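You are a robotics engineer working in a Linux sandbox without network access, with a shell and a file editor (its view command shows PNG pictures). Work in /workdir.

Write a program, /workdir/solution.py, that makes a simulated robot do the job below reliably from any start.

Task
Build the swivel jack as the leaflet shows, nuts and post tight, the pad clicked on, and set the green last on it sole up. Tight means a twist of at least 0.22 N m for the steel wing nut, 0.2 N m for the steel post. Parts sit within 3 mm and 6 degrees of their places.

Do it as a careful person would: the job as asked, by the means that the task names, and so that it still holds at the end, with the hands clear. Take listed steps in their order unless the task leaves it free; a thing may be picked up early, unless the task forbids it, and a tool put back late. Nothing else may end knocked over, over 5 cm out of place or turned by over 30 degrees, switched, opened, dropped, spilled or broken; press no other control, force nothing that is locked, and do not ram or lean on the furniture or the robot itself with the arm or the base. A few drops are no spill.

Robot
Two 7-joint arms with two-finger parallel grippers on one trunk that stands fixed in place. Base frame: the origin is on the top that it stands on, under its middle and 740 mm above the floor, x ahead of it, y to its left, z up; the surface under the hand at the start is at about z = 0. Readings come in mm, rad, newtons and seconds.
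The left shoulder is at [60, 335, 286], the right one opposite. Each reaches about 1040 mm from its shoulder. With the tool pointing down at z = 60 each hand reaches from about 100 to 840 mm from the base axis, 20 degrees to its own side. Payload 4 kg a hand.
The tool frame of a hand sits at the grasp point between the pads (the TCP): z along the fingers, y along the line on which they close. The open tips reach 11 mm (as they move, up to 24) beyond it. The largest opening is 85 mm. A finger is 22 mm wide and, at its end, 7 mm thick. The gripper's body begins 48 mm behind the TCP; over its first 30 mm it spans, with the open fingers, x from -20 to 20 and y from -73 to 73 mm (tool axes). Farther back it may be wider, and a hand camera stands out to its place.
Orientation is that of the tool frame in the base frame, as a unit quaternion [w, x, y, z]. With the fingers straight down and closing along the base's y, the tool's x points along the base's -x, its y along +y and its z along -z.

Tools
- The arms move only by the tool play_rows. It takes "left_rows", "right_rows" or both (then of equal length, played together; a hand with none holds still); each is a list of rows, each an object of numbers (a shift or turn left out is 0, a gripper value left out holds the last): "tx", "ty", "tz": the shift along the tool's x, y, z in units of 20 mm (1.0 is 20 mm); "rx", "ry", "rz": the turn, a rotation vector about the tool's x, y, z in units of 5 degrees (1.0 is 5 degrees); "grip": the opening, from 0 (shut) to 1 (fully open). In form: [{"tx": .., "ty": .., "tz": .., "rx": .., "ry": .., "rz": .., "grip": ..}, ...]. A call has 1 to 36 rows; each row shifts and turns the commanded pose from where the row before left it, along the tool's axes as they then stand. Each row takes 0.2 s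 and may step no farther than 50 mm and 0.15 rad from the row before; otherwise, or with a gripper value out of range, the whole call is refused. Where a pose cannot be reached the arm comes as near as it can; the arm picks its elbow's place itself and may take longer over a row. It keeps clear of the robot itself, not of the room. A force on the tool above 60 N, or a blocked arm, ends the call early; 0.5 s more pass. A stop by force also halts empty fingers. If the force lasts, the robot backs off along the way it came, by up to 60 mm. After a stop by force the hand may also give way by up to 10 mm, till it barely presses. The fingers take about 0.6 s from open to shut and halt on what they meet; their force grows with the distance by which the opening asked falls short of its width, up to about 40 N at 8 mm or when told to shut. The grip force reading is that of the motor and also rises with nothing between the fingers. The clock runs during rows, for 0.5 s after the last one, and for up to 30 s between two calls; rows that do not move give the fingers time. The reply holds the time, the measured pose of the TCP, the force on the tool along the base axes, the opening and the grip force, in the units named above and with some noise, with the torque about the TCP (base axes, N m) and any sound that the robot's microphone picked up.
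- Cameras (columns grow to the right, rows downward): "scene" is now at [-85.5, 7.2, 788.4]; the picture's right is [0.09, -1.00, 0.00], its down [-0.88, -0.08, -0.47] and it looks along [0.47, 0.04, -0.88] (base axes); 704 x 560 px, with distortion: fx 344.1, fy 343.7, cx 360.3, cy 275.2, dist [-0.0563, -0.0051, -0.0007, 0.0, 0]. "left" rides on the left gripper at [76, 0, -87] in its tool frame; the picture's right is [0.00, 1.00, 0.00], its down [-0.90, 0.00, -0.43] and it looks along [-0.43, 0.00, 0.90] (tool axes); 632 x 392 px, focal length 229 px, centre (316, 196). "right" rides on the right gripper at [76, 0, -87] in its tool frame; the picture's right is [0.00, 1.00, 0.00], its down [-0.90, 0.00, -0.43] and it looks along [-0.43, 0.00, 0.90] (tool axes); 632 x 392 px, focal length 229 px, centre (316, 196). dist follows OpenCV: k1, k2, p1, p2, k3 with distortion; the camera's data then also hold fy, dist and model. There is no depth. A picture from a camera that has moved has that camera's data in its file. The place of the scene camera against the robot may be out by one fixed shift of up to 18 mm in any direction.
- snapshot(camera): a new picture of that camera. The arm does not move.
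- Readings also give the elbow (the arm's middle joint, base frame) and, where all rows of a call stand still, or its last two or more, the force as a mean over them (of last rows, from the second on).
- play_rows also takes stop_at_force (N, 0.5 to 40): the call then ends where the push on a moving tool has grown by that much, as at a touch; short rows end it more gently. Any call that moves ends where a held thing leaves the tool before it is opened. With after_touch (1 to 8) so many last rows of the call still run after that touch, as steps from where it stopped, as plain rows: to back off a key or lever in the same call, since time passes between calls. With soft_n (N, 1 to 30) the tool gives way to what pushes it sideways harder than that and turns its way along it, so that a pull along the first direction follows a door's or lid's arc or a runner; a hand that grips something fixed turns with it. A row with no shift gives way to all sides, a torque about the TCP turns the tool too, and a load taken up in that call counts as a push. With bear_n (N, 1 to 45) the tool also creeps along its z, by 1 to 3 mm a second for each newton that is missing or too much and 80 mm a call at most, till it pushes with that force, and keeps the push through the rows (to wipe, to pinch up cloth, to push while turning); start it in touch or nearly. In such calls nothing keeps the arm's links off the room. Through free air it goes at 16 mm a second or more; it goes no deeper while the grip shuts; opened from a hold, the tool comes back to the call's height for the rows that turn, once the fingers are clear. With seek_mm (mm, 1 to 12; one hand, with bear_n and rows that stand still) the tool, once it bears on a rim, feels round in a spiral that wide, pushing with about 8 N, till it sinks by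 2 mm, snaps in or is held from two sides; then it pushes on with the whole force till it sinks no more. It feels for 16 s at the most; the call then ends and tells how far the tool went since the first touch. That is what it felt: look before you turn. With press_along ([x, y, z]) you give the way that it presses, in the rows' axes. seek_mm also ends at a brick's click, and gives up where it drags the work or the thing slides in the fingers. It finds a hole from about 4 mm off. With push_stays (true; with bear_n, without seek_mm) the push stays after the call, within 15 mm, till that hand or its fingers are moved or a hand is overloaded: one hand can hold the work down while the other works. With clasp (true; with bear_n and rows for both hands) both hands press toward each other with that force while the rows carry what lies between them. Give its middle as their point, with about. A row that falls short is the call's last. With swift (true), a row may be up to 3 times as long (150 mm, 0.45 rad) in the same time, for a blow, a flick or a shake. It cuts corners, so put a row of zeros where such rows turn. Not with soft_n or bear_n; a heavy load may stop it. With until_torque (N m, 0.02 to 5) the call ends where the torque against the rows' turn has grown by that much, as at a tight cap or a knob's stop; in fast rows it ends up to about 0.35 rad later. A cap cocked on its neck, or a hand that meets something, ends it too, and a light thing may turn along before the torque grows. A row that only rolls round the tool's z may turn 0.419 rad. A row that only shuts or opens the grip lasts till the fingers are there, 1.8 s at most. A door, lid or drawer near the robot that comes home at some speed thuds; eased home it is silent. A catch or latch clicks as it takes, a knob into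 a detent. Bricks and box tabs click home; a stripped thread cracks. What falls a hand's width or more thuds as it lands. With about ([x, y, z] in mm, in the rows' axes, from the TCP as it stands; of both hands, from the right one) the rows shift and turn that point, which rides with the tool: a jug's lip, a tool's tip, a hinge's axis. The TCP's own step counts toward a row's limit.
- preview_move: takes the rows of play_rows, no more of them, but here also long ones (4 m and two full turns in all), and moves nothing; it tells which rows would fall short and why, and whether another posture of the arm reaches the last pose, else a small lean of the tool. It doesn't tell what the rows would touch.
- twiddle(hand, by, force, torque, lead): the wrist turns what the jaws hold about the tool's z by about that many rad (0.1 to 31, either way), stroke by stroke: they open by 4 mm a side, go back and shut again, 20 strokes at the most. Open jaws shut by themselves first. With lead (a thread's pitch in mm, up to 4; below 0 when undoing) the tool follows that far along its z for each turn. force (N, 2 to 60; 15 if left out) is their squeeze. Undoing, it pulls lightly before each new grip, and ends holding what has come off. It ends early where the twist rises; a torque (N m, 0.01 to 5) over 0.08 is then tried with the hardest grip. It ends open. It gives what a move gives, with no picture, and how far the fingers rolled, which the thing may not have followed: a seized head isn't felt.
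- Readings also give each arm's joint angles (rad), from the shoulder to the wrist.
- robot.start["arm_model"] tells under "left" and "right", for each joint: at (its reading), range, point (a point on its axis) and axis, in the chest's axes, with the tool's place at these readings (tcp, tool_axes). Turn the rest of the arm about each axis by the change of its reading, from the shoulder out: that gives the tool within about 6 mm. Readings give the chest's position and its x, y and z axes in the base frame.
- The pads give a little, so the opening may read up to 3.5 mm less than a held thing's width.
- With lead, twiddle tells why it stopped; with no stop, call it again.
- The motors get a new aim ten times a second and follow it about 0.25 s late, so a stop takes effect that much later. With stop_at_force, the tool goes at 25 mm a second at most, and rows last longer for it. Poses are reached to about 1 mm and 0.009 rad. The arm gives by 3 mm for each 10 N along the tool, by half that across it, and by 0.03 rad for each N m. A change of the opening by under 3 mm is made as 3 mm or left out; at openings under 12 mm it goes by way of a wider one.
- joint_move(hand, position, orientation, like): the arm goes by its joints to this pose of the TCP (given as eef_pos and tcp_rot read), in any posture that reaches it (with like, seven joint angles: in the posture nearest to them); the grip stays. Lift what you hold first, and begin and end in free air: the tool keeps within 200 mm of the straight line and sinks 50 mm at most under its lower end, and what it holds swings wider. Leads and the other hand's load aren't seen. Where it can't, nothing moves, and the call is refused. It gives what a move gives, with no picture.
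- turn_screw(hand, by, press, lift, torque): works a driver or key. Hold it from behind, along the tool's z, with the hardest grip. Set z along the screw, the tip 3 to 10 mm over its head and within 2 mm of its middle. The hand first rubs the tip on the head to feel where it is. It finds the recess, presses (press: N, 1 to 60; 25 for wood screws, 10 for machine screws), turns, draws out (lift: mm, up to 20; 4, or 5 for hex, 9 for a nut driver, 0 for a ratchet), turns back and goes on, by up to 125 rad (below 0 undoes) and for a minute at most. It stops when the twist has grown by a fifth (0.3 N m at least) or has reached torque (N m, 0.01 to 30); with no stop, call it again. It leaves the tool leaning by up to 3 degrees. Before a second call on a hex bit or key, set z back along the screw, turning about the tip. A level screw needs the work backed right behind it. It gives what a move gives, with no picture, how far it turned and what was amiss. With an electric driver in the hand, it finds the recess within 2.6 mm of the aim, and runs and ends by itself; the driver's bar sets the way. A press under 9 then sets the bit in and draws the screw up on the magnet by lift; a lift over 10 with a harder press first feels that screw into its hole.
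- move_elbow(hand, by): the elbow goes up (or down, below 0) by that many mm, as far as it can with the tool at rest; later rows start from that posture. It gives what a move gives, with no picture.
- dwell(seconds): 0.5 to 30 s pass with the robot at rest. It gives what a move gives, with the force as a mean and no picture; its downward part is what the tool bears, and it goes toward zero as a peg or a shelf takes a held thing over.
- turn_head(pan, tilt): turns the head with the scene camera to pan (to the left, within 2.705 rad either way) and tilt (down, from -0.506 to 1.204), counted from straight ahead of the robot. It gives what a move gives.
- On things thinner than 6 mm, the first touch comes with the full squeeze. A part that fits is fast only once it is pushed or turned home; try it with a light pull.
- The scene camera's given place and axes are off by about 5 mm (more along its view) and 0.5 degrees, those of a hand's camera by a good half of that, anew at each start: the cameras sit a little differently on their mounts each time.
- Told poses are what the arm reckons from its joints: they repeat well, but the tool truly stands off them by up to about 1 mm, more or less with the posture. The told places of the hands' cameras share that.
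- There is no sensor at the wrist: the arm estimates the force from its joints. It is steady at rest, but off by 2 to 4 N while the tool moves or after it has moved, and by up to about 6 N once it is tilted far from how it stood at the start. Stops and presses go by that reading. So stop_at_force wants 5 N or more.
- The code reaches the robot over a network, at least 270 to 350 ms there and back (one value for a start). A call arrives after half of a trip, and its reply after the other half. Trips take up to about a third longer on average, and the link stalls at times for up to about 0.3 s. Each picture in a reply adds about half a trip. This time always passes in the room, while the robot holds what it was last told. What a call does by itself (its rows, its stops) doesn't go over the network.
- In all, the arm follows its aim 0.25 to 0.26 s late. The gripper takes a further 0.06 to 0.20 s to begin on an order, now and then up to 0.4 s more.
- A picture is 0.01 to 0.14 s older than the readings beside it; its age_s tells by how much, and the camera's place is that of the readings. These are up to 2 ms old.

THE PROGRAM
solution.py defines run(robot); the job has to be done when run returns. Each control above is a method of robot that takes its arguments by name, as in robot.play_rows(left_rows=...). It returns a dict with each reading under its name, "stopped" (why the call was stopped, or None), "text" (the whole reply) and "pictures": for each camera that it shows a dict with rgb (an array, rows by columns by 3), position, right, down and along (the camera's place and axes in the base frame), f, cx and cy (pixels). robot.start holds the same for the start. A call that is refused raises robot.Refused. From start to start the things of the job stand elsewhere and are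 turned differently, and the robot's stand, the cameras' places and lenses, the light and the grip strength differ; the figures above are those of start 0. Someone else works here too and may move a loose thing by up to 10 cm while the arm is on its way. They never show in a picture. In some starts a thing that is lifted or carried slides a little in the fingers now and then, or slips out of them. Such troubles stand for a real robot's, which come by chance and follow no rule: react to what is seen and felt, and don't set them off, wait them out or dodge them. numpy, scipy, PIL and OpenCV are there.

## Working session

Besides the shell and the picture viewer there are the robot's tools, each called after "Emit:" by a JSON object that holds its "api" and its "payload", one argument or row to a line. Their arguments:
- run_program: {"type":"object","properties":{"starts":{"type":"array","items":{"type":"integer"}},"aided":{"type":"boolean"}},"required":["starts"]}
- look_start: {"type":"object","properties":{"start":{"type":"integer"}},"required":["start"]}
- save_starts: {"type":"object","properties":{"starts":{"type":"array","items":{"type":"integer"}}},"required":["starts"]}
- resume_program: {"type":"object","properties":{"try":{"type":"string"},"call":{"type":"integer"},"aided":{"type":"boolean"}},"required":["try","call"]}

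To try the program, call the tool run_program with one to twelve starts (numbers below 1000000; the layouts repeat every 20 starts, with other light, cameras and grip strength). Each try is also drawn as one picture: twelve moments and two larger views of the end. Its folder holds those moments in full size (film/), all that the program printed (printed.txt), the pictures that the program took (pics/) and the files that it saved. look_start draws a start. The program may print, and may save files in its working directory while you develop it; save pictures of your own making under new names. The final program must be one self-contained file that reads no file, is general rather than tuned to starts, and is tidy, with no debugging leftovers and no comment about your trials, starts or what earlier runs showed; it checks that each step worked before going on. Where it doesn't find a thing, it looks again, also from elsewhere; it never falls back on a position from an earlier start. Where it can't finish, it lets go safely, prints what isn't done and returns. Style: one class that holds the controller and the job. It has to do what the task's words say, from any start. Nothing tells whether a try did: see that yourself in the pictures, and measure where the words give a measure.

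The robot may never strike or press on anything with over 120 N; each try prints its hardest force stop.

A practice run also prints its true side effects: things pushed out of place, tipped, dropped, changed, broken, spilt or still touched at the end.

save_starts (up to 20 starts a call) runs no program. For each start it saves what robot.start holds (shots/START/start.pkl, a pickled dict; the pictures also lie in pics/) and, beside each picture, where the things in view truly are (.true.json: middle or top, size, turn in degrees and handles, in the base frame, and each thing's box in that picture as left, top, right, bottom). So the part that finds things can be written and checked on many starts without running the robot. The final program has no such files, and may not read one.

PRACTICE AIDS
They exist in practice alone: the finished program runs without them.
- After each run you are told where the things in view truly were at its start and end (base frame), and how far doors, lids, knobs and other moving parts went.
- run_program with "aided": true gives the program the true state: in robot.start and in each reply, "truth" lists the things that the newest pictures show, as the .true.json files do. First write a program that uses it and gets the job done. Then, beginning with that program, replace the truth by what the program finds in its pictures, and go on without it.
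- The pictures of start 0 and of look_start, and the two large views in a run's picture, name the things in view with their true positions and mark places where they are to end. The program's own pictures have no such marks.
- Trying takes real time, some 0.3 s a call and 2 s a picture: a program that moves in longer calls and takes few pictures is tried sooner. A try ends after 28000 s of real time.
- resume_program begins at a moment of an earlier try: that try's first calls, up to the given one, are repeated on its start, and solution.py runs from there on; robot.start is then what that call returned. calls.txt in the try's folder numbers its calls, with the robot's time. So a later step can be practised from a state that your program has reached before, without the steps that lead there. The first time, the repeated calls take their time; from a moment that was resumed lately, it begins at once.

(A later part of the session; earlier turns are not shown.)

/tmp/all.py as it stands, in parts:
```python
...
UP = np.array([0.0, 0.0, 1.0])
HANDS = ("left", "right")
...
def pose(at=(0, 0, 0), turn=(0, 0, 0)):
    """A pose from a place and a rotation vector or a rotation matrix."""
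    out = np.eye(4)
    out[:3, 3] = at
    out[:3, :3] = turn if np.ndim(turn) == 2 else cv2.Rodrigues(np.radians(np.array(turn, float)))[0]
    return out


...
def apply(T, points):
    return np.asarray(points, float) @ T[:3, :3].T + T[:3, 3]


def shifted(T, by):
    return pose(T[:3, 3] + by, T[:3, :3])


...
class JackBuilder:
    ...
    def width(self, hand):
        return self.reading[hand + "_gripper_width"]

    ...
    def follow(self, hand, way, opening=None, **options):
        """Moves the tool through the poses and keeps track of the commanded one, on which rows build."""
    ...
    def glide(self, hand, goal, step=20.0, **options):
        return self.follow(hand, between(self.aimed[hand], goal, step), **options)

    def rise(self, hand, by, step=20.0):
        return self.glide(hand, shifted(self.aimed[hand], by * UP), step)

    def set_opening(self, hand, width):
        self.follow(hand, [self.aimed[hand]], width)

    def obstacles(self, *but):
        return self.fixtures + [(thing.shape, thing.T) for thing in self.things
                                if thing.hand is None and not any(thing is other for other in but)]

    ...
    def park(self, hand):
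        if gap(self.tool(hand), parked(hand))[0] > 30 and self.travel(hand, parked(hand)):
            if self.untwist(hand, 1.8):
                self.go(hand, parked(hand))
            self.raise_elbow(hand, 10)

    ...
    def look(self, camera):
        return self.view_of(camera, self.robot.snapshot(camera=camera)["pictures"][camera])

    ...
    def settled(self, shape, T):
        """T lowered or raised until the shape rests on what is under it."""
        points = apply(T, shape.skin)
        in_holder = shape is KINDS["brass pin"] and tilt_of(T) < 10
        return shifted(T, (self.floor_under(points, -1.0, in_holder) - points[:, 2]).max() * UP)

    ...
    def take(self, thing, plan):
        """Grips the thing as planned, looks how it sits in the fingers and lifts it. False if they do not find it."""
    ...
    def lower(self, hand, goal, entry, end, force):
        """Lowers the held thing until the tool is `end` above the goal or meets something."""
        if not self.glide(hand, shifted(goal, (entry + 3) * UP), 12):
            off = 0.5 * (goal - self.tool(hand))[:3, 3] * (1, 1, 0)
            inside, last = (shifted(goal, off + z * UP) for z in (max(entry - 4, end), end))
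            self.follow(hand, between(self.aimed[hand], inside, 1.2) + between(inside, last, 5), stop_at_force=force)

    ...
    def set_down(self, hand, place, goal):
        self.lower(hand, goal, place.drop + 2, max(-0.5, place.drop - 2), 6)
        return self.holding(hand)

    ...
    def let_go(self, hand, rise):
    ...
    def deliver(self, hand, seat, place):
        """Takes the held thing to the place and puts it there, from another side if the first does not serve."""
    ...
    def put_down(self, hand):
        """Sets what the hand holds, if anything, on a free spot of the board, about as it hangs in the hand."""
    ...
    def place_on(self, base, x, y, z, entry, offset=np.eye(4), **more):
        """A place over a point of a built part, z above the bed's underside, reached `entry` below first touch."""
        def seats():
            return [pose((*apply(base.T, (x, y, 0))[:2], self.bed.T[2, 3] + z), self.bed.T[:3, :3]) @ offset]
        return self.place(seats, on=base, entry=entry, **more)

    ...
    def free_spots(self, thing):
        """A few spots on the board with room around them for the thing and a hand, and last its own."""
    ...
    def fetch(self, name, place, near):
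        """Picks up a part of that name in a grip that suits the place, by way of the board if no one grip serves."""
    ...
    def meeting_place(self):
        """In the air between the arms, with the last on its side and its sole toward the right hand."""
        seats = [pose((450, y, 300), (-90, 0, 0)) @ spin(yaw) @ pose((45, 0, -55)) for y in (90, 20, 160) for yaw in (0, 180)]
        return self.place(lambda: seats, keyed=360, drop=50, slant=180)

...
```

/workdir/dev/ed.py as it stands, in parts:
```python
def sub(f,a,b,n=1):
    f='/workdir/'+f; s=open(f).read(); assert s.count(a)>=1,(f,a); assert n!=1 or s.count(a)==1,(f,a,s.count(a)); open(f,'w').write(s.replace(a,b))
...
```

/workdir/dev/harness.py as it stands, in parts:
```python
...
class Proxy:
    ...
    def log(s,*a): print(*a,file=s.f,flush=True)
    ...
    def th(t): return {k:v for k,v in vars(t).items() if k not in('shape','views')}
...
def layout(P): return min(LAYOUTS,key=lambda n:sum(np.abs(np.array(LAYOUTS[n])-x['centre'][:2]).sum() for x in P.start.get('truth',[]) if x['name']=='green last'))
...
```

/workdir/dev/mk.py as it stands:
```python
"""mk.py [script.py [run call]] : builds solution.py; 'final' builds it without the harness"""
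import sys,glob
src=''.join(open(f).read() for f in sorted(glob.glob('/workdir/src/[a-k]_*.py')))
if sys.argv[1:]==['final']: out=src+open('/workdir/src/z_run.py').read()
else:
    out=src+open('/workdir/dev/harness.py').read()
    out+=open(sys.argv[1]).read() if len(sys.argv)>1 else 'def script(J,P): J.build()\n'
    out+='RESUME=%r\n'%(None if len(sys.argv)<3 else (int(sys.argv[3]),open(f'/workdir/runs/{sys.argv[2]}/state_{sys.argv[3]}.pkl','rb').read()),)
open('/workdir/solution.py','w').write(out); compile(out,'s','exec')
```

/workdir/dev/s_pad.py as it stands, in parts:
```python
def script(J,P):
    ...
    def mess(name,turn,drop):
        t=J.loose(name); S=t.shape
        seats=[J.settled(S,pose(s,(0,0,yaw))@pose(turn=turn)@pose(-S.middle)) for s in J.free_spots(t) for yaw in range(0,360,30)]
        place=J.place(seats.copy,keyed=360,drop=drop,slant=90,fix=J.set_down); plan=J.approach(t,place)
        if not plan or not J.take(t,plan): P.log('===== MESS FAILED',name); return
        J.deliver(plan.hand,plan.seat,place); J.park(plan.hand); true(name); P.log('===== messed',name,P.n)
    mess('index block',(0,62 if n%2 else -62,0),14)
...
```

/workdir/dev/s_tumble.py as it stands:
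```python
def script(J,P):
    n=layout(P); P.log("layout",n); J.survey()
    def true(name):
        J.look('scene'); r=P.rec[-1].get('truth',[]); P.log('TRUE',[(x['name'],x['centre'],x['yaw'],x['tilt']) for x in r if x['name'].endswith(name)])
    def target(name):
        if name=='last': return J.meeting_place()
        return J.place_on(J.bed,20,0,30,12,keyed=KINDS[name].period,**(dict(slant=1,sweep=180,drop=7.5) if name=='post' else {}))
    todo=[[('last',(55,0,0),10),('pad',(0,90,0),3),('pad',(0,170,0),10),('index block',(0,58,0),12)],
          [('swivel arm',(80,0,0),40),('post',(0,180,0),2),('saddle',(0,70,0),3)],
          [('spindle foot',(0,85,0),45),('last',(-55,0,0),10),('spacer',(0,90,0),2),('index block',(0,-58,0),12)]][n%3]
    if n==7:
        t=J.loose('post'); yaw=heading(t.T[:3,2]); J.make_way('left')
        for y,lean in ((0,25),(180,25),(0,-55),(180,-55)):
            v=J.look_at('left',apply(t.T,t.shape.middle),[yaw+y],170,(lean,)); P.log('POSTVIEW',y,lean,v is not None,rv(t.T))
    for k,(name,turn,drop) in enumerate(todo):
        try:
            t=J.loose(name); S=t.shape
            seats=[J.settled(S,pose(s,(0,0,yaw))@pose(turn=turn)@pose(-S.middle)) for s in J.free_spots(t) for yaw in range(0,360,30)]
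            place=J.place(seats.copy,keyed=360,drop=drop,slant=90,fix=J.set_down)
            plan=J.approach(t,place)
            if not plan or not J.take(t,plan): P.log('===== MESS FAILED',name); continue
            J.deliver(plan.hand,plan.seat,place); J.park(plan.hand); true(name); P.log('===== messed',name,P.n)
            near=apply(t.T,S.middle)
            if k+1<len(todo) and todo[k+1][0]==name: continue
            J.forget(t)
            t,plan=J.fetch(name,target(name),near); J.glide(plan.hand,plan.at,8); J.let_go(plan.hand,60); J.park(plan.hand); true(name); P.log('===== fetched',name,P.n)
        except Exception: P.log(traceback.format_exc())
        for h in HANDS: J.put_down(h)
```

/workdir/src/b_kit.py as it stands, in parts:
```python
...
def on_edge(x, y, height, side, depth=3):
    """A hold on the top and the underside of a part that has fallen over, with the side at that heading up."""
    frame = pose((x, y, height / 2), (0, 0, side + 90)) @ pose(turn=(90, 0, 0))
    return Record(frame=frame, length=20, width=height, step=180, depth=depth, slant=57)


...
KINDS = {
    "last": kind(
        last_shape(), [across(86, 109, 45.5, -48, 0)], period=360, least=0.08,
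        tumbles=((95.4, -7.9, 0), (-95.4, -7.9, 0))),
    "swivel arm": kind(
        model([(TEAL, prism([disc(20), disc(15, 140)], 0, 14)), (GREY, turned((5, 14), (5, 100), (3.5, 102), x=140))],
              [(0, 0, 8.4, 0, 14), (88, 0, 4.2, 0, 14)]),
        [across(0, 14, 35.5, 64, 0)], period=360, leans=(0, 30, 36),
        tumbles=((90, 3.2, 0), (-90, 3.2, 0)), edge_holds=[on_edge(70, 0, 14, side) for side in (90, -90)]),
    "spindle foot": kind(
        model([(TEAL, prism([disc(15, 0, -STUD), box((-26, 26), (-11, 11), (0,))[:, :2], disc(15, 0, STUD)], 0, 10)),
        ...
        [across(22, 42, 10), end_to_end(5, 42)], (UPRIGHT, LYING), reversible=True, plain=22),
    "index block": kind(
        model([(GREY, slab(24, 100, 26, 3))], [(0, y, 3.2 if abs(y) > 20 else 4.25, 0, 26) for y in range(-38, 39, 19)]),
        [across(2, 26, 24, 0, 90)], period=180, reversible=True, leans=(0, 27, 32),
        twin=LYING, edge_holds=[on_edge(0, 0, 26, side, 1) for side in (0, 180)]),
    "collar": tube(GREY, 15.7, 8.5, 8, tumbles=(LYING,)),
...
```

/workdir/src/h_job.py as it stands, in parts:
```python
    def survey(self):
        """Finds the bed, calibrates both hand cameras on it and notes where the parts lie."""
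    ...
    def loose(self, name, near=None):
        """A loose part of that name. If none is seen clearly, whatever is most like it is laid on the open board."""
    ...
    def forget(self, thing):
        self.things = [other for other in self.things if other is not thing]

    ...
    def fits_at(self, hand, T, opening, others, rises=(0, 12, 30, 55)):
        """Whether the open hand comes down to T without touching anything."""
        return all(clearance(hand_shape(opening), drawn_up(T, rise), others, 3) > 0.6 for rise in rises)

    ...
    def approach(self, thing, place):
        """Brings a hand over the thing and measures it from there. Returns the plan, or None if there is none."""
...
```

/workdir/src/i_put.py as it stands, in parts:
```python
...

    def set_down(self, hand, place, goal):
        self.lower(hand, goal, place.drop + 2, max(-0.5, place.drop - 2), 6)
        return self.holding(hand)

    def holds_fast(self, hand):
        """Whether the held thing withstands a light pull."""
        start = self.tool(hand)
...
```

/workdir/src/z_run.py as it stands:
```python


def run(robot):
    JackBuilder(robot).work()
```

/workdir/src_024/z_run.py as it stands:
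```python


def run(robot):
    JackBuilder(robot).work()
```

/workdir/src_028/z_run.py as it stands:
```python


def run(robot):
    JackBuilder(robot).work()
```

View /workdir/runs/031_start117/film.png

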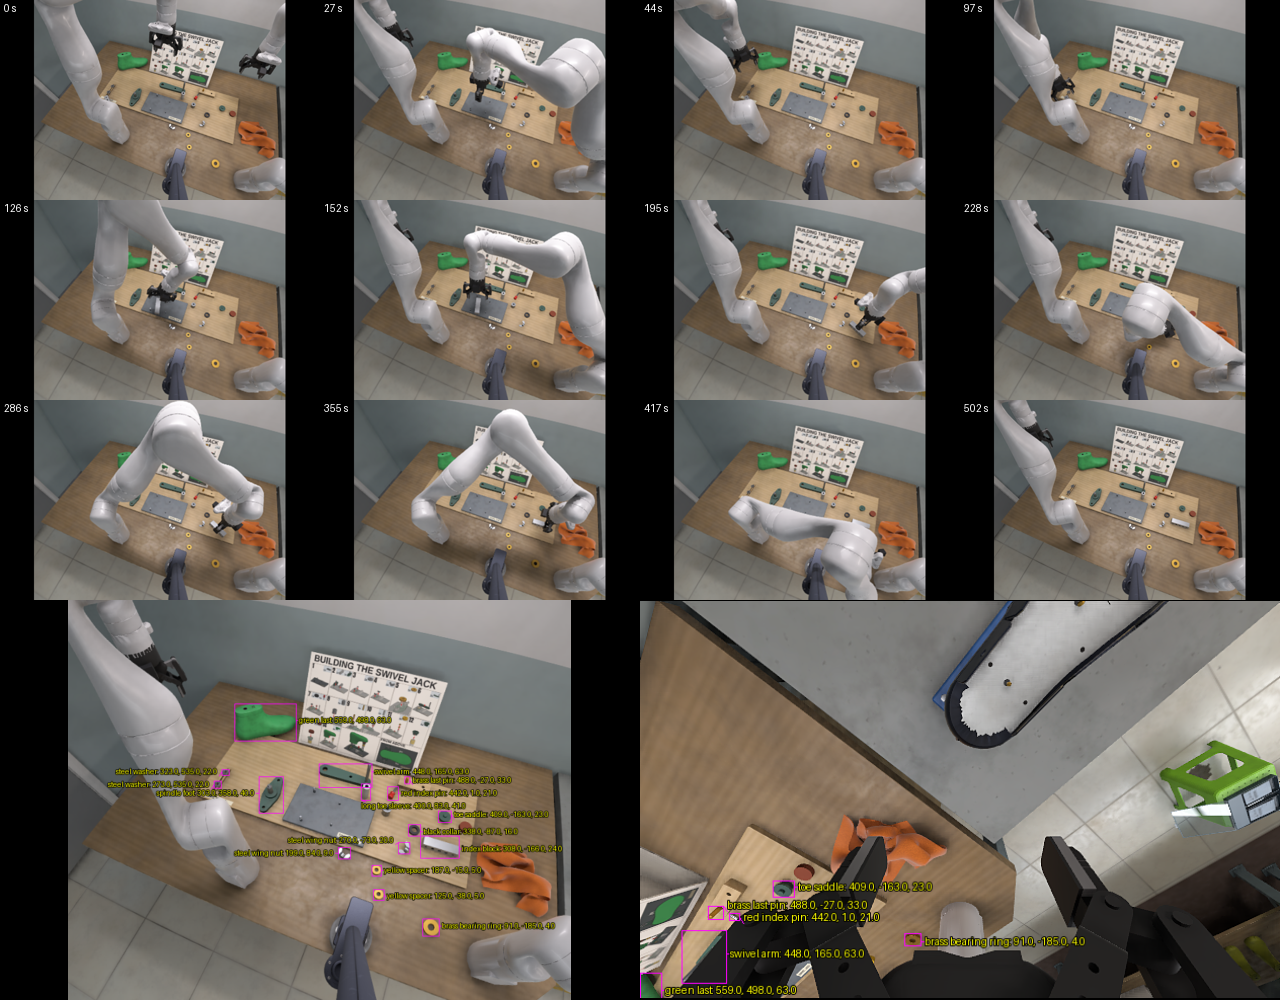

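```bash
cd /workdir && cp -r src src_031 && cat dev/ed.py && cat > /tmp/e.py <<'EOF'
exec(open('/workdir/dev/ed.py').read())
sub(I,'''    def set_down(self, hand, place, goal):
        self.lower(hand, goal, place.drop + 2, max(-0.5, place.drop - 2), 6)
''','''    def set_down(self, hand, place, goal):
        """Lowers the held thing as near to the board as leaves room for the fingers to open."""
        heights = (z for z in range(1, place.drop - 2)
                   if self.fits_at(hand, shifted(goal, z * UP), self.width(hand) + 7, self.obstacles()))
        self.lower(hand, goal, place.drop + 2, next(heights, max(-0.5, place.drop - 2)), 6)
''')
sub(K,'leans=(0, 27, 32),','leans=(0, 34),')
sub(K,'on_edge(0, 0, 26, side, 1)','on_edge(0, 0, 26, side, -4.5)')
sub(K,'leans=(0, 30, 36),','leans=(0, 38, 30),')
EOF
python3 /tmp/e.py
cat > dev/s_block.py <<'EOF'
def script(J,P):
    n=layout(P); P.log("layout",n); J.survey()
    def true(name):
        J.look('scene'); r=P.rec[-1].get('truth',[]); P.log('TRUE',[(x['name'],x['centre'],x['yaw'],x['tilt']) for x in r if x['name'].endswith(name)])
    def target(name):
        if name=='last': return J.meeting_place()
        return J.place_on(J.bed,20,0,30,12,keyed=KINDS[name].period)
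    todo=[('index block',(0,58,0),12),('index block',(0,-58,0),12),[('swivel arm',(80,0,0),40),('spindle foot',(0,85,0),45)][n%2]]
    for k,(name,turn,drop) in enumerate(todo):
        try:
            t=J.loose(name); S=t.shape
            seats=[J.settled(S,pose(s,(0,0,yaw))@pose(turn=turn)@pose(-S.middle)) for s in J.free_spots(t) for yaw in range(0,360,30)]
            def fix(hand,place,goal): J.lower(hand,goal,place.drop+2,place.drop-2,6); return True
            place=J.place(seats.copy,keyed=360,drop=drop,slant=90,fix=fix)
            plan=J.approach(t,place)
            if not plan or not J.take(t,plan): P.log('===== MESS FAILED',name); continue
            J.deliver(plan.hand,plan.seat,place); J.park(plan.hand); true(name); P.log('===== messed',name,P.n)
            near=apply(t.T,S.middle)
            J.forget(t)
            t,plan=J.fetch(name,target(name),near); J.glide(plan.hand,plan.at,8); J.let_go(plan.hand,60); J.park(plan.hand); true(name); P.log('===== fetched',name,P.n)
        except Exception: P.log(traceback.format_exc())
        for h in HANDS: J.put_down(h)
EOF
python3 dev/mk.py dev/s_block.py; df -h /workdir | tail -1
```

```text
def sub(f,a,b,n=1):
    f='/workdir/'+f; s=open(f).read(); assert s.count(a)>=1,(f,a); assert n!=1 or s.count(a)==1,(f,a,s.count(a)); open(f,'w').write(s.replace(a,b))
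def span(f,a,b,new):
    f='/workdir/'+f; s=open(f).read(); i=s.index(a); j=s.index(b,i) if b else len(s); open(f,'w').write(s[:i]+new+s[j:])
A,K,C,D,E,G,H,I,B=('src/'+n+'.py' for n in 'a_geo b_kit c_vis d_find e_arm g_class h_job i_put k_build'.split())
/dev/vda        252G  3.4G   78G   5% /
```

Emit:
{"api": "run_program", "payload": {
  "starts": [57,41,42,46],
  "aided": true
}}

```text
start 57: the program ran to its end; ended at 305 s after 165 calls; force stops 0; side effects: none; picture: runs/032_start57/film.png
truly, at the start (base frame, mm): spindle foot middle [303.0, 358.0, 40.0], turned -90.0 degrees; steel washer middle [273.0, 535.0, 22.0], turned -90.0 degrees; steel washer middle [323.0, 535.0, 22.0], turned -90.0 degrees; index block middle [203.0, 487.0, 22.0], turned -43.0 degrees; brass bearing ring middle [91.0, -185.0, 4.0], turned 41.0 degrees; swivel arm middle [448.0, 165.0, 63.0], turned -90.0 degrees; black collar middle [338.0, -87.0, 16.0], turned 33.0 degrees; brass last pin middle [488.0, -27.0, 33.0], turned -90.0 degrees; red index pin middle [442.0, 0.0, 21.0], turned -105.0 degrees; long toe sleeve middle [400.0, 83.0, 41.0], turned -77.0 degrees; yellow spacer middle [187.0, -15.0, 5.0], turned -63.0 degrees; yellow spacer middle [125.0, -38.0, 5.0], turned 117.0 degrees; toe saddle middle [409.0, -163.0, 23.0], turned -134.0 degrees; green last middle [559.0, 498.0, 63.0], turned -46.0 degrees; steel wing nut middle [199.0, 84.0, 9.0], turned 69.0 degrees; steel wing nut middle [272.0, -75.0, 21.0], turned 156.0 degrees
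truly, at the end (base frame, mm): spindle foot middle [307.0, 362.0, 40.0], turned -93.0 degrees; steel washer middle [273.0, 535.0, 22.0], turned -90.0 degrees; steel washer middle [323.0, 535.0, 22.0], turned -90.0 degrees; index block middle [192.0, 463.0, 21.0], turned 64.0 degrees; brass bearing ring middle [91.0, -185.0, 4.0], turned 41.0 degrees; swivel arm middle [448.0, 165.0, 63.0], turned -90.0 degrees; black collar middle [338.0, -87.0, 16.0], turned 33.0 degrees; brass last pin middle [488.0, -27.0, 33.0], turned -90.0 degrees; red index pin middle [442.0, 1.0, 21.0], turned -105.0 degrees; long toe sleeve middle [400.0, 83.0, 41.0], turned -77.0 degrees; yellow spacer middle [187.0, -15.0, 5.0], turned -63.0 degrees; yellow spacer middle [125.0, -38.0, 5.0], turned 117.0 degrees; toe saddle middle [409.0, -163.0, 23.0], turned -134.0 degrees; green last middle [559.0, 498.0, 63.0], turned -46.0 degrees; steel wing nut middle [199.0, 84.0, 9.0], turned 69.0 degrees; steel wing nut middle [270.0, -73.0, 20.0], turned 156.0 degrees

start 41: the program ran to its end; ended at 253 s after 150 calls; force stops 0; side effects: none; picture: runs/032_start41/film.png
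truly, at the start (base frame, mm): spindle foot middle [253.0, 408.0, 40.0], turned -90.0 degrees; steel washer middle [223.0, 585.0, 22.0], turned -90.0 degrees; steel washer middle [273.0, 585.0, 22.0], turned -90.0 degrees; index block middle [191.0, 535.0, 25.0], turned 109.0 degrees; brass bearing ring middle [189.0, -191.0, 16.0], turned 155.0 degrees; swivel arm middle [415.0, 213.0, 63.0], turned 93.0 degrees; black collar middle [171.0, -39.0, 16.0], turned -178.0 degrees; brass last pin middle [438.0, 23.0, 33.0], turned -90.0 degrees; red index pin middle [384.0, -153.0, 21.0], turned 61.0 degrees; long toe sleeve middle [404.0, -23.0, 41.0], turned 28.0 degrees; yellow spacer middle [253.0, -52.0, 17.0], turned -32.0 degrees; yellow spacer middle [20.0, 110.0, 5.0], turned -37.0 degrees; toe saddle middle [416.0, -83.0, 23.0], turned 39.0 degrees; green last middle [469.0, 516.0, 66.0], turned -14.0 degrees; steel wing nut middle [288.0, -167.0, 21.0], turned 27.0 degrees; steel wing nut middle [309.0, -3.0, 21.0], turned -1.0 degrees
truly, at the end (base frame, mm): spindle foot middle [253.0, 408.0, 40.0], turned -90.0 degrees; steel washer middle [223.0, 585.0, 22.0], turned -90.0 degrees; steel washer middle [273.0, 585.0, 22.0], turned -90.0 degrees; index block middle [207.0, 510.0, 25.0], turned -60.0 degrees; brass bearing ring middle [189.0, -191.0, 16.0], turned 155.0 degrees; swivel arm middle [415.0, 213.0, 63.0], turned 93.0 degrees; black collar middle [171.0, -39.0, 16.0], turned -178.0 degrees; red index pin middle [383.0, -155.0, 21.0], turned 61.0 degrees; long toe sleeve middle [404.0, -23.0, 41.0], turned 28.0 degrees; yellow spacer middle [253.0, -52.0, 17.0], turned -32.0 degrees; yellow spacer middle [20.0, 110.0, 5.0], turned -37.0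 degrees; toe saddle middle [416.0, -83.0, 23.0], turned 39.0 degrees; green last middle [469.0, 516.0, 66.0], turned -14.0 degrees; steel wing nut middle [286.0, -169.0, 20.0], turned 27.0 degrees; steel wing nut middle [306.0, -3.0, 20.0], turned -1.0 degrees; steel post middle [256.0, 17.0, 26.0], turned -29.0 degrees

start 42: the program ran to its end; ended at 279 s after 127 calls; force stops 0; side effects: none; picture: runs/032_start42/film.png
truly, at the start (base frame, mm): spindle foot middle [303.0, 308.0, 40.0], turned -90.0 degrees; steel washer middle [273.0, 485.0, 22.0], turned -90.0 degrees; steel washer middle [323.0, 485.0, 22.0], turned -90.0 degrees; index block middle [353.0, 411.0, 25.0], turned 78.0 degrees; brass bearing ring middle [140.0, -190.0, 4.0], turned 14.0 degrees; swivel arm middle [414.0, 97.0, 63.0], turned -88.0 degrees; black collar middle [366.0, -189.0, 16.0], turned 121.0 degrees; brass last pin middle [488.0, -77.0, 33.0], turned -90.0 degrees; red index pin middle [492.0, -191.0, 21.0], turned -62.0 degrees; long toe sleeve middle [481.0, -36.0, 41.0], turned 68.0 degrees; yellow spacer middle [167.0, 37.0, 5.0], turned -38.0 degrees; yellow spacer middle [211.0, -114.0, 12.0], turned -67.0 degrees; toe saddle middle [432.0, -296.0, 23.0], turned -80.0 degrees; green last middle [459.0, 377.0, 66.0], turned -90.0 degrees; steel wing nut middle [326.0, -71.0, 20.0], turned 73.0 degrees; steel wing nut middle [283.0, -163.0, 20.0], turned 56.0 degrees
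truly, at the end (base frame, mm): spindle foot middle [303.0, 308.0, 40.0], turned -90.0 degrees; steel washer middle [273.0, 485.0, 22.0], turned -90.0 degrees; steel washer middle [323.0, 485.0, 22.0], turned -90.0 degrees; index block middle [345.0, 425.0, 25.0], turned -61.0 degrees; brass bearing ring middle [140.0, -190.0, 4.0], turned 14.0 degrees; swivel arm middle [430.0, 72.0, 70.0], turned -159.0 degrees; black collar middle [366.0, -189.0, 16.0], turned 121.0 degrees; brass last pin middle [488.0, -77.0, 33.0], turned -90.0 degrees; red index pin middle [492.0, -191.0, 21.0], turned -62.0 degrees; long toe sleeve middle [481.0, -36.0, 41.0], turned 68.0 degrees; yellow spacer middle [167.0, 37.0, 5.0], turned -38.0 degrees; yellow spacer middle [211.0, -114.0, 12.0], turned -67.0 degrees; toe saddle middle [432.0, -296.0, 23.0], turned -80.0 degrees; green last middle [459.0, 377.0, 66.0], turned -90.0 degrees; steel wing nut middle [326.0, -71.0, 20.0], turned 73.0 degrees; steel wing nut middle [283.0, -163.0, 20.0], turned 56.0 degrees

start 46: the program ran to its end; ended at 339 s after 176 calls; force stops 0; side effects: none; picture: runs/032_start46/film.png
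truly, at the start (base frame, mm): spindle foot middle [303.0, 308.0, 40.0], turned -90.0 degrees; steel washer middle [273.0, 485.0, 22.0], turned -90.0 degrees; steel washer middle [323.0, 485.0, 22.0], turned -90.0 degrees; index block middle [452.0, 281.0, 25.0], turned -102.0 degrees; brass bearing ring middle [119.0, -194.0, 4.0], turned 24.0 degrees; swivel arm middle [428.0, 133.0, 63.0], turned -99.0 degrees; black collar middle [334.0, -95.0, 16.0], turned 118.0 degrees; brass last pin middle [488.0, -77.0, 33.0], turned -90.0 degrees; red index pin middle [461.0, -268.0, 21.0], turned 82.0 degrees; long toe sleeve middle [419.0, -166.0, 41.0], turned -69.0 degrees; yellow spacer middle [273.0, -94.0, 17.0], turned 101.0 degrees; yellow spacer middle [107.0, 37.0, 5.0], turned 67.0 degrees; toe saddle middle [436.0, -87.0, 23.0], turned -27.0 degrees; green last middle [518.0, 468.0, 66.0], turned 81.0 degrees; steel wing nut middle [200.0, 21.0, 9.0], turned -45.0 degrees; steel wing nut middle [339.0, -274.0, 21.0], turned -58.0 degrees
truly, at the end (base frame, mm): spindle foot middle [303.0, 308.0, 40.0], turned -90.0 degrees; steel washer middle [273.0, 485.0, 22.0], turned -90.0 degrees; steel washer middle [323.0, 485.0, 22.0], turned -90.0 degrees; index block middle [392.0, 401.0, 25.0], turned -52.0 degrees; brass bearing ring middle [119.0, -194.0, 4.0], turned 24.0 degrees; swivel arm middle [435.0, 76.0, 70.0], turned -172.0 degrees; black collar middle [334.0, -95.0, 16.0], turned 118.0 degrees; brass last pin middle [488.0, -77.0, 33.0], turned -90.0 degrees; red index pin middle [461.0, -270.0, 21.0], turned 82.0 degrees; long toe sleeve middle [419.0, -166.0, 41.0], turned -69.0 degrees; yellow spacer middle [273.0, -94.0, 17.0], turned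 101.0 degrees; yellow spacer middle [107.0, 37.0, 5.0], turned 67.0 degrees; toe saddle middle [436.0, -87.0, 23.0], turned -27.0 degrees; green last middle [518.0, 468.0, 66.0], turned 81.0 degrees; steel wing nut middle [200.0, 21.0, 9.0], turned -45.0 degrees; steel wing nut middle [340.0, -276.0, 20.0], turned -58.0 degrees
```

```bash
cd /workdir && for r in runs/032_*; do echo == $r; grep -E "=====|TRUE|set_down|lower h|Error|take ->|shift|put_down" $r/log.txt | cut -c1-170; done
```

```text
== runs/032_start41
===== survey  done at call 47 t 75.0
    lower h=9.6 of 14 off(tool) [-1.6  7.6]
TRUE [('index block', [196.0, 523.0, 25.0], 119.0, 0)]
===== messed index block 66
TRUE [('index block', [197.0, 523.0, 25.0], 119.0, 0)]
===== fetched index block 83
    lower h=10.2 of 14 off(tool) [-2.1 -8.6]
TRUE [('index block', [206.0, 512.0, 25.0], -60.0, 0)]
===== messed index block 101
TRUE [('index block', [207.0, 510.0, 25.0], -60.0, 0)]
===== fetched index block 118
===== MESS FAILED spindle foot
== runs/032_start42
===== survey  done at call 48 t 78.0
    lower h=9.8 of 14 off(tool) [ 1.1 -8. ]
TRUE [('index block', [346.0, 426.0, 25.0], -61.0, 0)]
===== messed index block 66
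TRUE [('index block', [345.0, 425.0, 25.0], -61.0, 0)]
===== fetched index block 83
===== MESS FAILED index block
    lower h=38.0 of 42 off(tool) [-1.8 37.5]
TRUE [('swivel arm', [430.0, 72.0, 70.0], -159.0, 5)]
===== messed swivel arm 107
TRUE [('swivel arm', [430.0, 72.0, 70.0], -159.0, 5)]
===== fetched swivel arm 127
== runs/032_start46
===== survey  done at call 46 t 75.4
    lower h=9.9 of 14 off(tool) [-0.6  8.5]
TRUE [('index block', [412.0, 369.0, 25.0], -61.0, 0)]
===== messed index block 87
TRUE [('index block', [412.0, 369.0, 25.0], -61.0, 0)]
===== fetched index block 104
    lower h=10.4 of 14 off(tool) [ 0.3 -9. ]
TRUE [('index block', [392.0, 401.0, 25.0], -52.0, 0)]
===== messed index block 122
TRUE [('index block', [392.0, 401.0, 25.0], -52.0, 0)]
===== fetched index block 139
    lower h=37.1 of 42 off(tool) [ 0.  36.4]
TRUE [('swivel arm', [435.0, 76.0, 70.0], -172.0, 5)]
===== messed swivel arm 159
TRUE [('swivel arm', [435.0, 76.0, 70.0], -172.0, 5)]
===== fetched swivel arm 176
== runs/032_start57
===== survey  done at call 47 t 71.5
    lower h=10.3 of 14 off(tool) [-2.2  8.7]
TRUE [('index block', [208.0, 482.0, 22.0], -33.0, 16)]
===== messed index block 68
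TRUE [('index block', [204.0, 483.0, 22.0], -33.0, 15)]
===== fetched index block 85
    lower h=9.7 of 14 off(tool) [-1.8 -8.2]
TRUE [('index block', [193.0, 466.0, 21.0], 65.0, 9)]
===== messed index block 103
TRUE [('index block', [192.0, 463.0, 21.0], 64.0, 9)]
===== fetched index block 120
    lower h=42.8 of 47 off(tool) [-0.9 42.7]
TRUE [('spindle foot', [307.0, 361.0, 40.0], -93.0, 0)]
===== messed spindle foot 138
TRUE [('spindle foot', [307.0, 362.0, 40.0], -93.0, 0)]
===== fetched spindle foot 165
```

```bash
cd /workdir && cat > dev/s_block.py <<'EOF'
def script(J,P):
    n=layout(P); P.log("layout",n); J.survey()
    def true(name):
        J.look('scene'); r=P.rec[-1].get('truth',[]); P.log('TRUE',[(x['name'],x['centre'],x['yaw'],x['tilt']) for x in r if x['name'].endswith(name)])
    todo=[('index block',(0,56,0),10),('index block',(0,-56,0),10),[('swivel arm',(90,0,0),62),('spindle foot',(0,90,0),55)][n%2]]
    for k,(name,turn,drop) in enumerate(todo):
        try:
            t=J.loose(name); S=t.shape; depth=S.holds[0].depth
            seats=[J.settled(S,pose(s,(0,0,yaw))@pose(turn=np.multiply(turn,sg))@pose(-S.middle)) for s in J.free_spots(t) for yaw in range(0,360,30) for sg in (1,-1)]
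            def fix(hand,place,goal):
                if name=='index block': return J.set_down(hand,place,goal)
                J.lower(hand,goal,place.drop+2,place.drop-2,6); J.set_opening(hand,J.width(hand)+6)
                J.follow(hand,[J.aimed[hand]@pose((0,0,-110))],swift=True); th=J.held[hand]
                if th: th.T=goal@th.in_hand; th.hand=None; J.held[hand]=None
                raise StopIteration
            place=J.place(seats.copy,keyed=360,drop=drop,slant=95,fix=fix)
            if name=='index block': S.holds[0].depth=-5
            plan=J.approach(t,place); ok=plan and J.take(t,plan); S.holds[0].depth=depth
            if not ok: P.log('===== MESS FAILED',name); continue
            try: J.deliver(plan.hand,plan.seat,place)
            except StopIteration: J.rise(plan.hand,80)
            J.park(plan.hand); true(name); P.log('===== messed',name,P.n)
            near=apply(t.T,S.middle)
            J.forget(t)
            t,plan=J.fetch(name,J.place_on(J.bed,20,0,30,12,keyed=KINDS[name].period),near); J.glide(plan.hand,plan.at,8); J.let_go(plan.hand,60); J.park(plan.hand); true(name); P.log('===== fetched',name,P.n)
        except Exception: P.log(traceback.format_exc())
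        for h in HANDS: J.put_down(h)
EOF
python3 dev/mk.py dev/s_block.py
```

```text
(no output)
```

Emit:
{"api": "run_program", "payload": {
  "starts": [45,41,48,46],
  "aided": true
}}

```text
start 45: the program ran to its end; ended at 288 s after 172 calls; force stops 0; side effects: none; picture: runs/033_start45/film.png
truly, at the start (base frame, mm): spindle foot middle [253.0, 358.0, 40.0], turned -90.0 degrees; steel washer middle [223.0, 535.0, 22.0], turned -90.0 degrees; steel washer middle [273.0, 535.0, 22.0], turned -90.0 degrees; index block middle [202.0, 483.0, 25.0], turned -77.0 degrees; brass bearing ring middle [223.0, -224.0, 16.0], turned -76.0 degrees; swivel arm middle [412.0, 219.0, 63.0], turned -71.0 degrees; black collar middle [128.0, -82.0, 4.0], turned -153.0 degrees; brass last pin middle [438.0, -27.0, 33.0], turned -90.0 degrees; red index pin middle [395.0, 27.0, 21.0], turned 122.0 degrees; long toe sleeve middle [407.0, 80.0, 41.0], turned -92.0 degrees; yellow spacer middle [292.0, -224.0, 17.0], turned -34.0 degrees; yellow spacer middle [251.0, -4.0, 17.0], turned 40.0 degrees; toe saddle middle [441.0, -272.0, 16.0], turned -171.0 degrees; green last middle [406.0, 499.0, 66.0], turned 100.0 degrees; steel wing nut middle [132.0, 22.0, 9.0], turned 178.0 degrees; steel wing nut middle [206.0, -60.0, 21.0], turned 149.0 degrees
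truly, at the end (base frame, mm): spindle foot middle [253.0, 358.0, 40.0], turned -90.0 degrees; steel washer middle [223.0, 535.0, 22.0], turned -90.0 degrees; steel washer middle [273.0, 535.0, 22.0], turned -90.0 degrees; index block middle [229.0, -139.0, 25.0], turned -61.0 degrees; brass bearing ring middle [223.0, -224.0, 16.0], turned -76.0 degrees; swivel arm middle [412.0, 219.0, 63.0], turned -71.0 degrees; black collar middle [128.0, -82.0, 4.0], turned -153.0 degrees; brass last pin middle [438.0, -27.0, 33.0], turned -90.0 degrees; red index pin middle [394.0, 28.0, 21.0], turned 122.0 degrees; long toe sleeve middle [407.0, 80.0, 41.0], turned -92.0 degrees; yellow spacer middle [292.0, -224.0, 17.0], turned -34.0 degrees; yellow spacer middle [251.0, -4.0, 17.0], turned 40.0 degrees; toe saddle middle [441.0, -272.0, 16.0], turned -170.0 degrees; green last middle [406.0, 499.0, 66.0], turned 100.0 degrees; steel wing nut middle [132.0, 22.0, 9.0], turned 178.0 degrees; steel wing nut middle [203.0, -59.0, 20.0], turned 149.0 degrees

start 41: the program ran to its end; ended at 544 s after 304 calls; force stops 0; side effects: none; picture: runs/033_start41/film.png
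truly, at the start (base frame, mm): spindle foot middle [253.0, 408.0, 40.0], turned -90.0 degrees; steel washer middle [223.0, 585.0, 22.0], turned -90.0 degrees; steel washer middle [273.0, 585.0, 22.0], turned -90.0 degrees; index block middle [191.0, 535.0, 25.0], turned 109.0 degrees; brass bearing ring middle [189.0, -191.0, 16.0], turned 155.0 degrees; swivel arm middle [415.0, 213.0, 63.0], turned 93.0 degrees; black collar middle [171.0, -39.0, 16.0], turned -178.0 degrees; brass last pin middle [438.0, 23.0, 33.0], turned -90.0 degrees; red index pin middle [384.0, -153.0, 21.0], turned 61.0 degrees; long toe sleeve middle [404.0, -23.0, 41.0], turned 28.0 degrees; yellow spacer middle [253.0, -52.0, 17.0], turned -32.0 degrees; yellow spacer middle [20.0, 110.0, 5.0], turned -37.0 degrees; toe saddle middle [416.0, -83.0, 23.0], turned 39.0 degrees; green last middle [469.0, 516.0, 66.0], turned -14.0 degrees; steel wing nut middle [288.0, -167.0, 21.0], turned 27.0 degrees; steel wing nut middle [309.0, -3.0, 21.0], turned -1.0 degrees
truly, at the end (base frame, mm):

start 48: the program ran to its end; ended at 332 s after 174 calls; force stops 0; side effects: none; picture: runs/033_start48/film.png
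truly, at the start (base frame, mm): spindle foot middle [253.0, 308.0, 40.0], turned -90.0 degrees; steel washer middle [273.0, 485.0, 22.0], turned -90.0 degrees; index block middle [176.0, 440.0, 25.0], turned 102.0 degrees; brass bearing ring middle [15.0, -203.0, 4.0], turned 137.0 degrees; swivel arm middle [420.0, 179.0, 63.0], turned 116.0 degrees; black collar middle [158.0, -75.0, 11.0], turned -78.0 degrees; brass last pin middle [438.0, -77.0, 33.0], turned -90.0 degrees; red index pin middle [371.0, 24.0, 21.0], turned -78.0 degrees; long toe sleeve middle [420.0, -290.0, 41.0], turned -41.0 degrees; yellow spacer middle [254.0, -301.0, 17.0], turned -91.0 degrees; yellow spacer middle [294.0, -176.0, 17.0], turned 151.0 degrees; toe saddle middle [473.0, -221.0, 23.0], turned 16.0 degrees; green last middle [453.0, 507.0, 66.0], turned 62.0 degrees; steel wing nut middle [123.0, -11.0, 9.0], turned 61.0 degrees; steel wing nut middle [185.0, -150.0, 21.0], turned -175.0 degrees; steel post middle [304.0, -57.0, 26.0], turned 77.0 degrees
truly, at the end (base frame, mm): spindle foot middle [253.0, 308.0, 40.0], turned -90.0 degrees; steel washer middle [273.0, 485.0, 22.0], turned -90.0 degrees; index block middle [297.0, 393.0, 25.0], turned 91.0 degrees; brass bearing ring middle [15.0, -203.0, 4.0], turned 137.0 degrees; swivel arm middle [412.0, 143.0, 63.0], turned 108.0 degrees; black collar middle [158.0, -75.0, 11.0], turned -78.0 degrees; red index pin middle [371.0, 25.0, 21.0], turned -78.0 degrees; long toe sleeve middle [420.0, -290.0, 41.0], turned -41.0 degrees; yellow spacer middle [254.0, -301.0, 17.0], turned -91.0 degrees; yellow spacer middle [294.0, -176.0, 17.0], turned 151.0 degrees; toe saddle middle [473.0, -221.0, 23.0], turned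 16.0 degrees; green last middle [453.0, 507.0, 66.0], turned 62.0 degrees; steel wing nut middle [123.0, -11.0, 9.0], turned 61.0 degrees; steel wing nut middle [181.0, -151.0, 20.0], turned -175.0 degrees; steel post middle [304.0, -57.0, 26.0], turned 77.0 degrees; rubber toe pad middle [360.0, -224.0, 18.0], turned 149.0 degrees

start 46: the program ran to its end; ended at 341 s after 171 calls; force stops 0; side effects: none; picture: runs/033_start46/film.png
truly, at the start (base frame, mm): spindle foot middle [303.0, 308.0, 40.0], turned -90.0 degrees; steel washer middle [273.0, 485.0, 22.0], turned -90.0 degrees; steel washer middle [323.0, 485.0, 22.0], turned -90.0 degrees; index block middle [452.0, 281.0, 25.0], turned -102.0 degrees; brass bearing ring middle [119.0, -194.0, 4.0], turned 24.0 degrees; swivel arm middle [428.0, 133.0, 63.0], turned -99.0 degrees; black collar middle [334.0, -95.0, 16.0], turned 118.0 degrees; brass last pin middle [488.0, -77.0, 33.0], turned -90.0 degrees; red index pin middle [461.0, -268.0, 21.0], turned 82.0 degrees; long toe sleeve middle [419.0, -166.0, 41.0], turned -69.0 degrees; yellow spacer middle [273.0, -94.0, 17.0], turned 101.0 degrees; yellow spacer middle [107.0, 37.0, 5.0], turned 67.0 degrees; toe saddle middle [436.0, -87.0, 23.0], turned -27.0 degrees; green last middle [518.0, 468.0, 66.0], turned 81.0 degrees; steel wing nut middle [200.0, 21.0, 9.0], turned -45.0 degrees; steel wing nut middle [339.0, -274.0, 21.0], turned -58.0 degrees
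truly, at the end (base frame, mm): spindle foot middle [303.0, 308.0, 40.0], turned -90.0 degrees; steel washer middle [273.0, 485.0, 22.0], turned -90.0 degrees; steel washer middle [323.0, 485.0, 22.0], turned -90.0 degrees; index block middle [284.0, -204.0, 25.0], turned -90.0 degrees; brass bearing ring middle [119.0, -194.0, 4.0], turned 24.0 degrees; swivel arm middle [338.0, 588.0, 58.0], turned -137.0 degrees; black collar middle [334.0, -95.0, 16.0], turned 118.0 degrees; brass last pin middle [488.0, -77.0, 33.0], turned -90.0 degrees; red index pin middle [461.0, -267.0, 21.0], turned 82.0 degrees; long toe sleeve middle [419.0, -166.0, 41.0], turned -69.0 degrees; yellow spacer middle [273.0, -94.0, 17.0], turned 101.0 degrees; yellow spacer middle [107.0, 37.0, 5.0], turned 67.0 degrees; toe saddle middle [436.0, -87.0, 23.0], turned -27.0 degrees; green last middle [518.0, 468.0, 66.0], turned 81.0 degrees; steel wing nut middle [200.0, 21.0, 9.0], turned -45.0 degrees; steel wing nut middle [337.0, -272.0, 20.0], turned -58.0 degrees
```

```bash
cd /workdir && for r in runs/033_*; do echo == $r; grep -E "=====|TRUE|set_down|lower h|Error|take ->|shift|put_down" $r/log.txt | cut -c1-170; done
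```

```text
== runs/033_start41
===== survey  done at call 47 t 74.5
    lower h=3.3 of 12 off(tool) [-0.4  2.6]
    set_down left . [183.  558.1  44.6 120.6  25.4   4.9] -> True 
TRUE [('index block', [184.0, 542.0, 24.0], -7.0, 90)]
===== messed index block 66
    lower h=5.8 of 12 off(tool) [ 0.4 -4.8]
    set_down left . [ 190.5  527.8   44.8 -116.7  -45.1   20.4] -> True 
    lower h=6.7 of 12 off(tool) [-0.2 -5.6]
    set_down left . [ 171.   562.5   40.  -105.8  -74.4   41.1] -> True 
    lower h=0.7 of 12 off(tool) [-0.4 -0.4]
    set_down left . [ 131.2  595.8   44.3  -32.  -151.8   83.7] -> True 
    lower h=8.3 of 12 off(tool) [-1.7  7. ]
    set_down left . [ 89.3 561.9  31.7  76.8 101.7  45. ] -> True 
    lower h=3.9 of 12 off(tool) [0.1 3.3]
    set_down left . [101.9 570.2  35.4 100.   82.5  42.1] -> True 
    lower h=4.6 of 12 off(tool) [-0.7  3.6]
    set_down left . [116.2 569.7  31.8  94.8  85.7  38.7] -> True 
TRUE []
===== fetched index block 212
    lower h=3.9 of 12 off(tool) [-0.2  3.2]
    set_down left . [110.9 571.2  32.1  95.2  85.8  39.4] -> True 
TRUE [('index block', [153.0, 565.0, 13.0], 1.0, 180)]
===== messed index block 233
TRUE []
===== fetched index block 250
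    lower h=52.5 of 57 off(tool) [-0.5 52.5]
TRUE []
===== messed spindle foot 268
    lower h=0.8 of 12 off(tool) [0.4 0.3]
    set_down left . [284.8 485.3  53.3 124.   25.2  24.8] -> True 
TRUE []
===== fetched spindle foot 304
== runs/033_start45
===== survey  done at call 47 t 71.4
    lower h=5.8 of 12 off(tool) [-0.7  4.5]
    set_down left . [ 241.5 -112.3   44.8  123.5   -6.9  -12.9] -> True 
TRUE [('index block', [237.0, -152.0, 25.0], -90.0, 0)]
===== messed index block 80
TRUE [('index block', [237.0, -152.0, 25.0], -90.0, 0)]
===== fetched index block 100
    lower h=7.9 of 12 off(tool) [ 0.4 -6.6]
    set_down right . [ 248.8 -173.6   44.5 -120.7  -32.3   17.5] -> True 
TRUE [('index block', [230.0, -140.0, 25.0], -61.0, 0)]
===== messed index block 123
TRUE [('index block', [229.0, -139.0, 25.0], -61.0, 0)]
===== fetched index block 140
===== MESS FAILED spindle foot
== runs/033_start46
===== survey  done at call 46 t 75.1
    lower h=8.6 of 12 off(tool) [0.6 7.3]
    set_down left . [ 285.3 -163.    44.3  124.    -0.2   -0.6] -> True 
TRUE [('index block', [286.0, -205.0, 25.0], -91.0, 0)]
===== messed index block 66
TRUE [('index block', [285.0, -205.0, 25.0], -91.0, 0)]
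===== fetched index block 83
    lower h=8.6 of 12 off(tool) [-0.2  7.4]
    set_down right . [ 285.2 -162.7   44.7  124.    -0.2   -0.5] -> True 
TRUE [('index block', [284.0, -201.0, 25.0], -90.0, 0)]
===== messed index block 105
TRUE [('index block', [284.0, -204.0, 25.0], -90.0, 0)]
===== fetched index block 122
    lower h=59.4 of 64 off(tool) [  0.9 -59.4]
TRUE [('swivel arm', [329.0, 632.0, 318.0], -131.0, 1)]
===== messed swivel arm 142
TRUE [('swivel arm', [338.0, 588.0, 58.0], -137.0, 6)]
===== fetched swivel arm 171
== runs/033_start48
===== survey  done at call 53 t 103.8
===== MESS FAILED index block
    lower h=8.7 of 12 off(tool) [ 1.7 -7.1]
    set_down left . [ 307.5  435.    42.9  -15.2 -140.5   74.7] -> True 
TRUE [('index block', [297.0, 397.0, 25.0], 91.0, 0)]
===== messed index block 122
TRUE [('index block', [297.0, 393.0, 25.0], 91.0, 0)]
===== fetched index block 139
    lower h=60.1 of 64 off(tool) [ -0.4 -60.1]
TRUE [('swivel arm', [412.0, 143.0, 63.0], 108.0, 0)]
===== messed swivel arm 157
TRUE [('swivel arm', [412.0, 143.0, 63.0], 108.0, 0)]
===== fetched swivel arm 174
```

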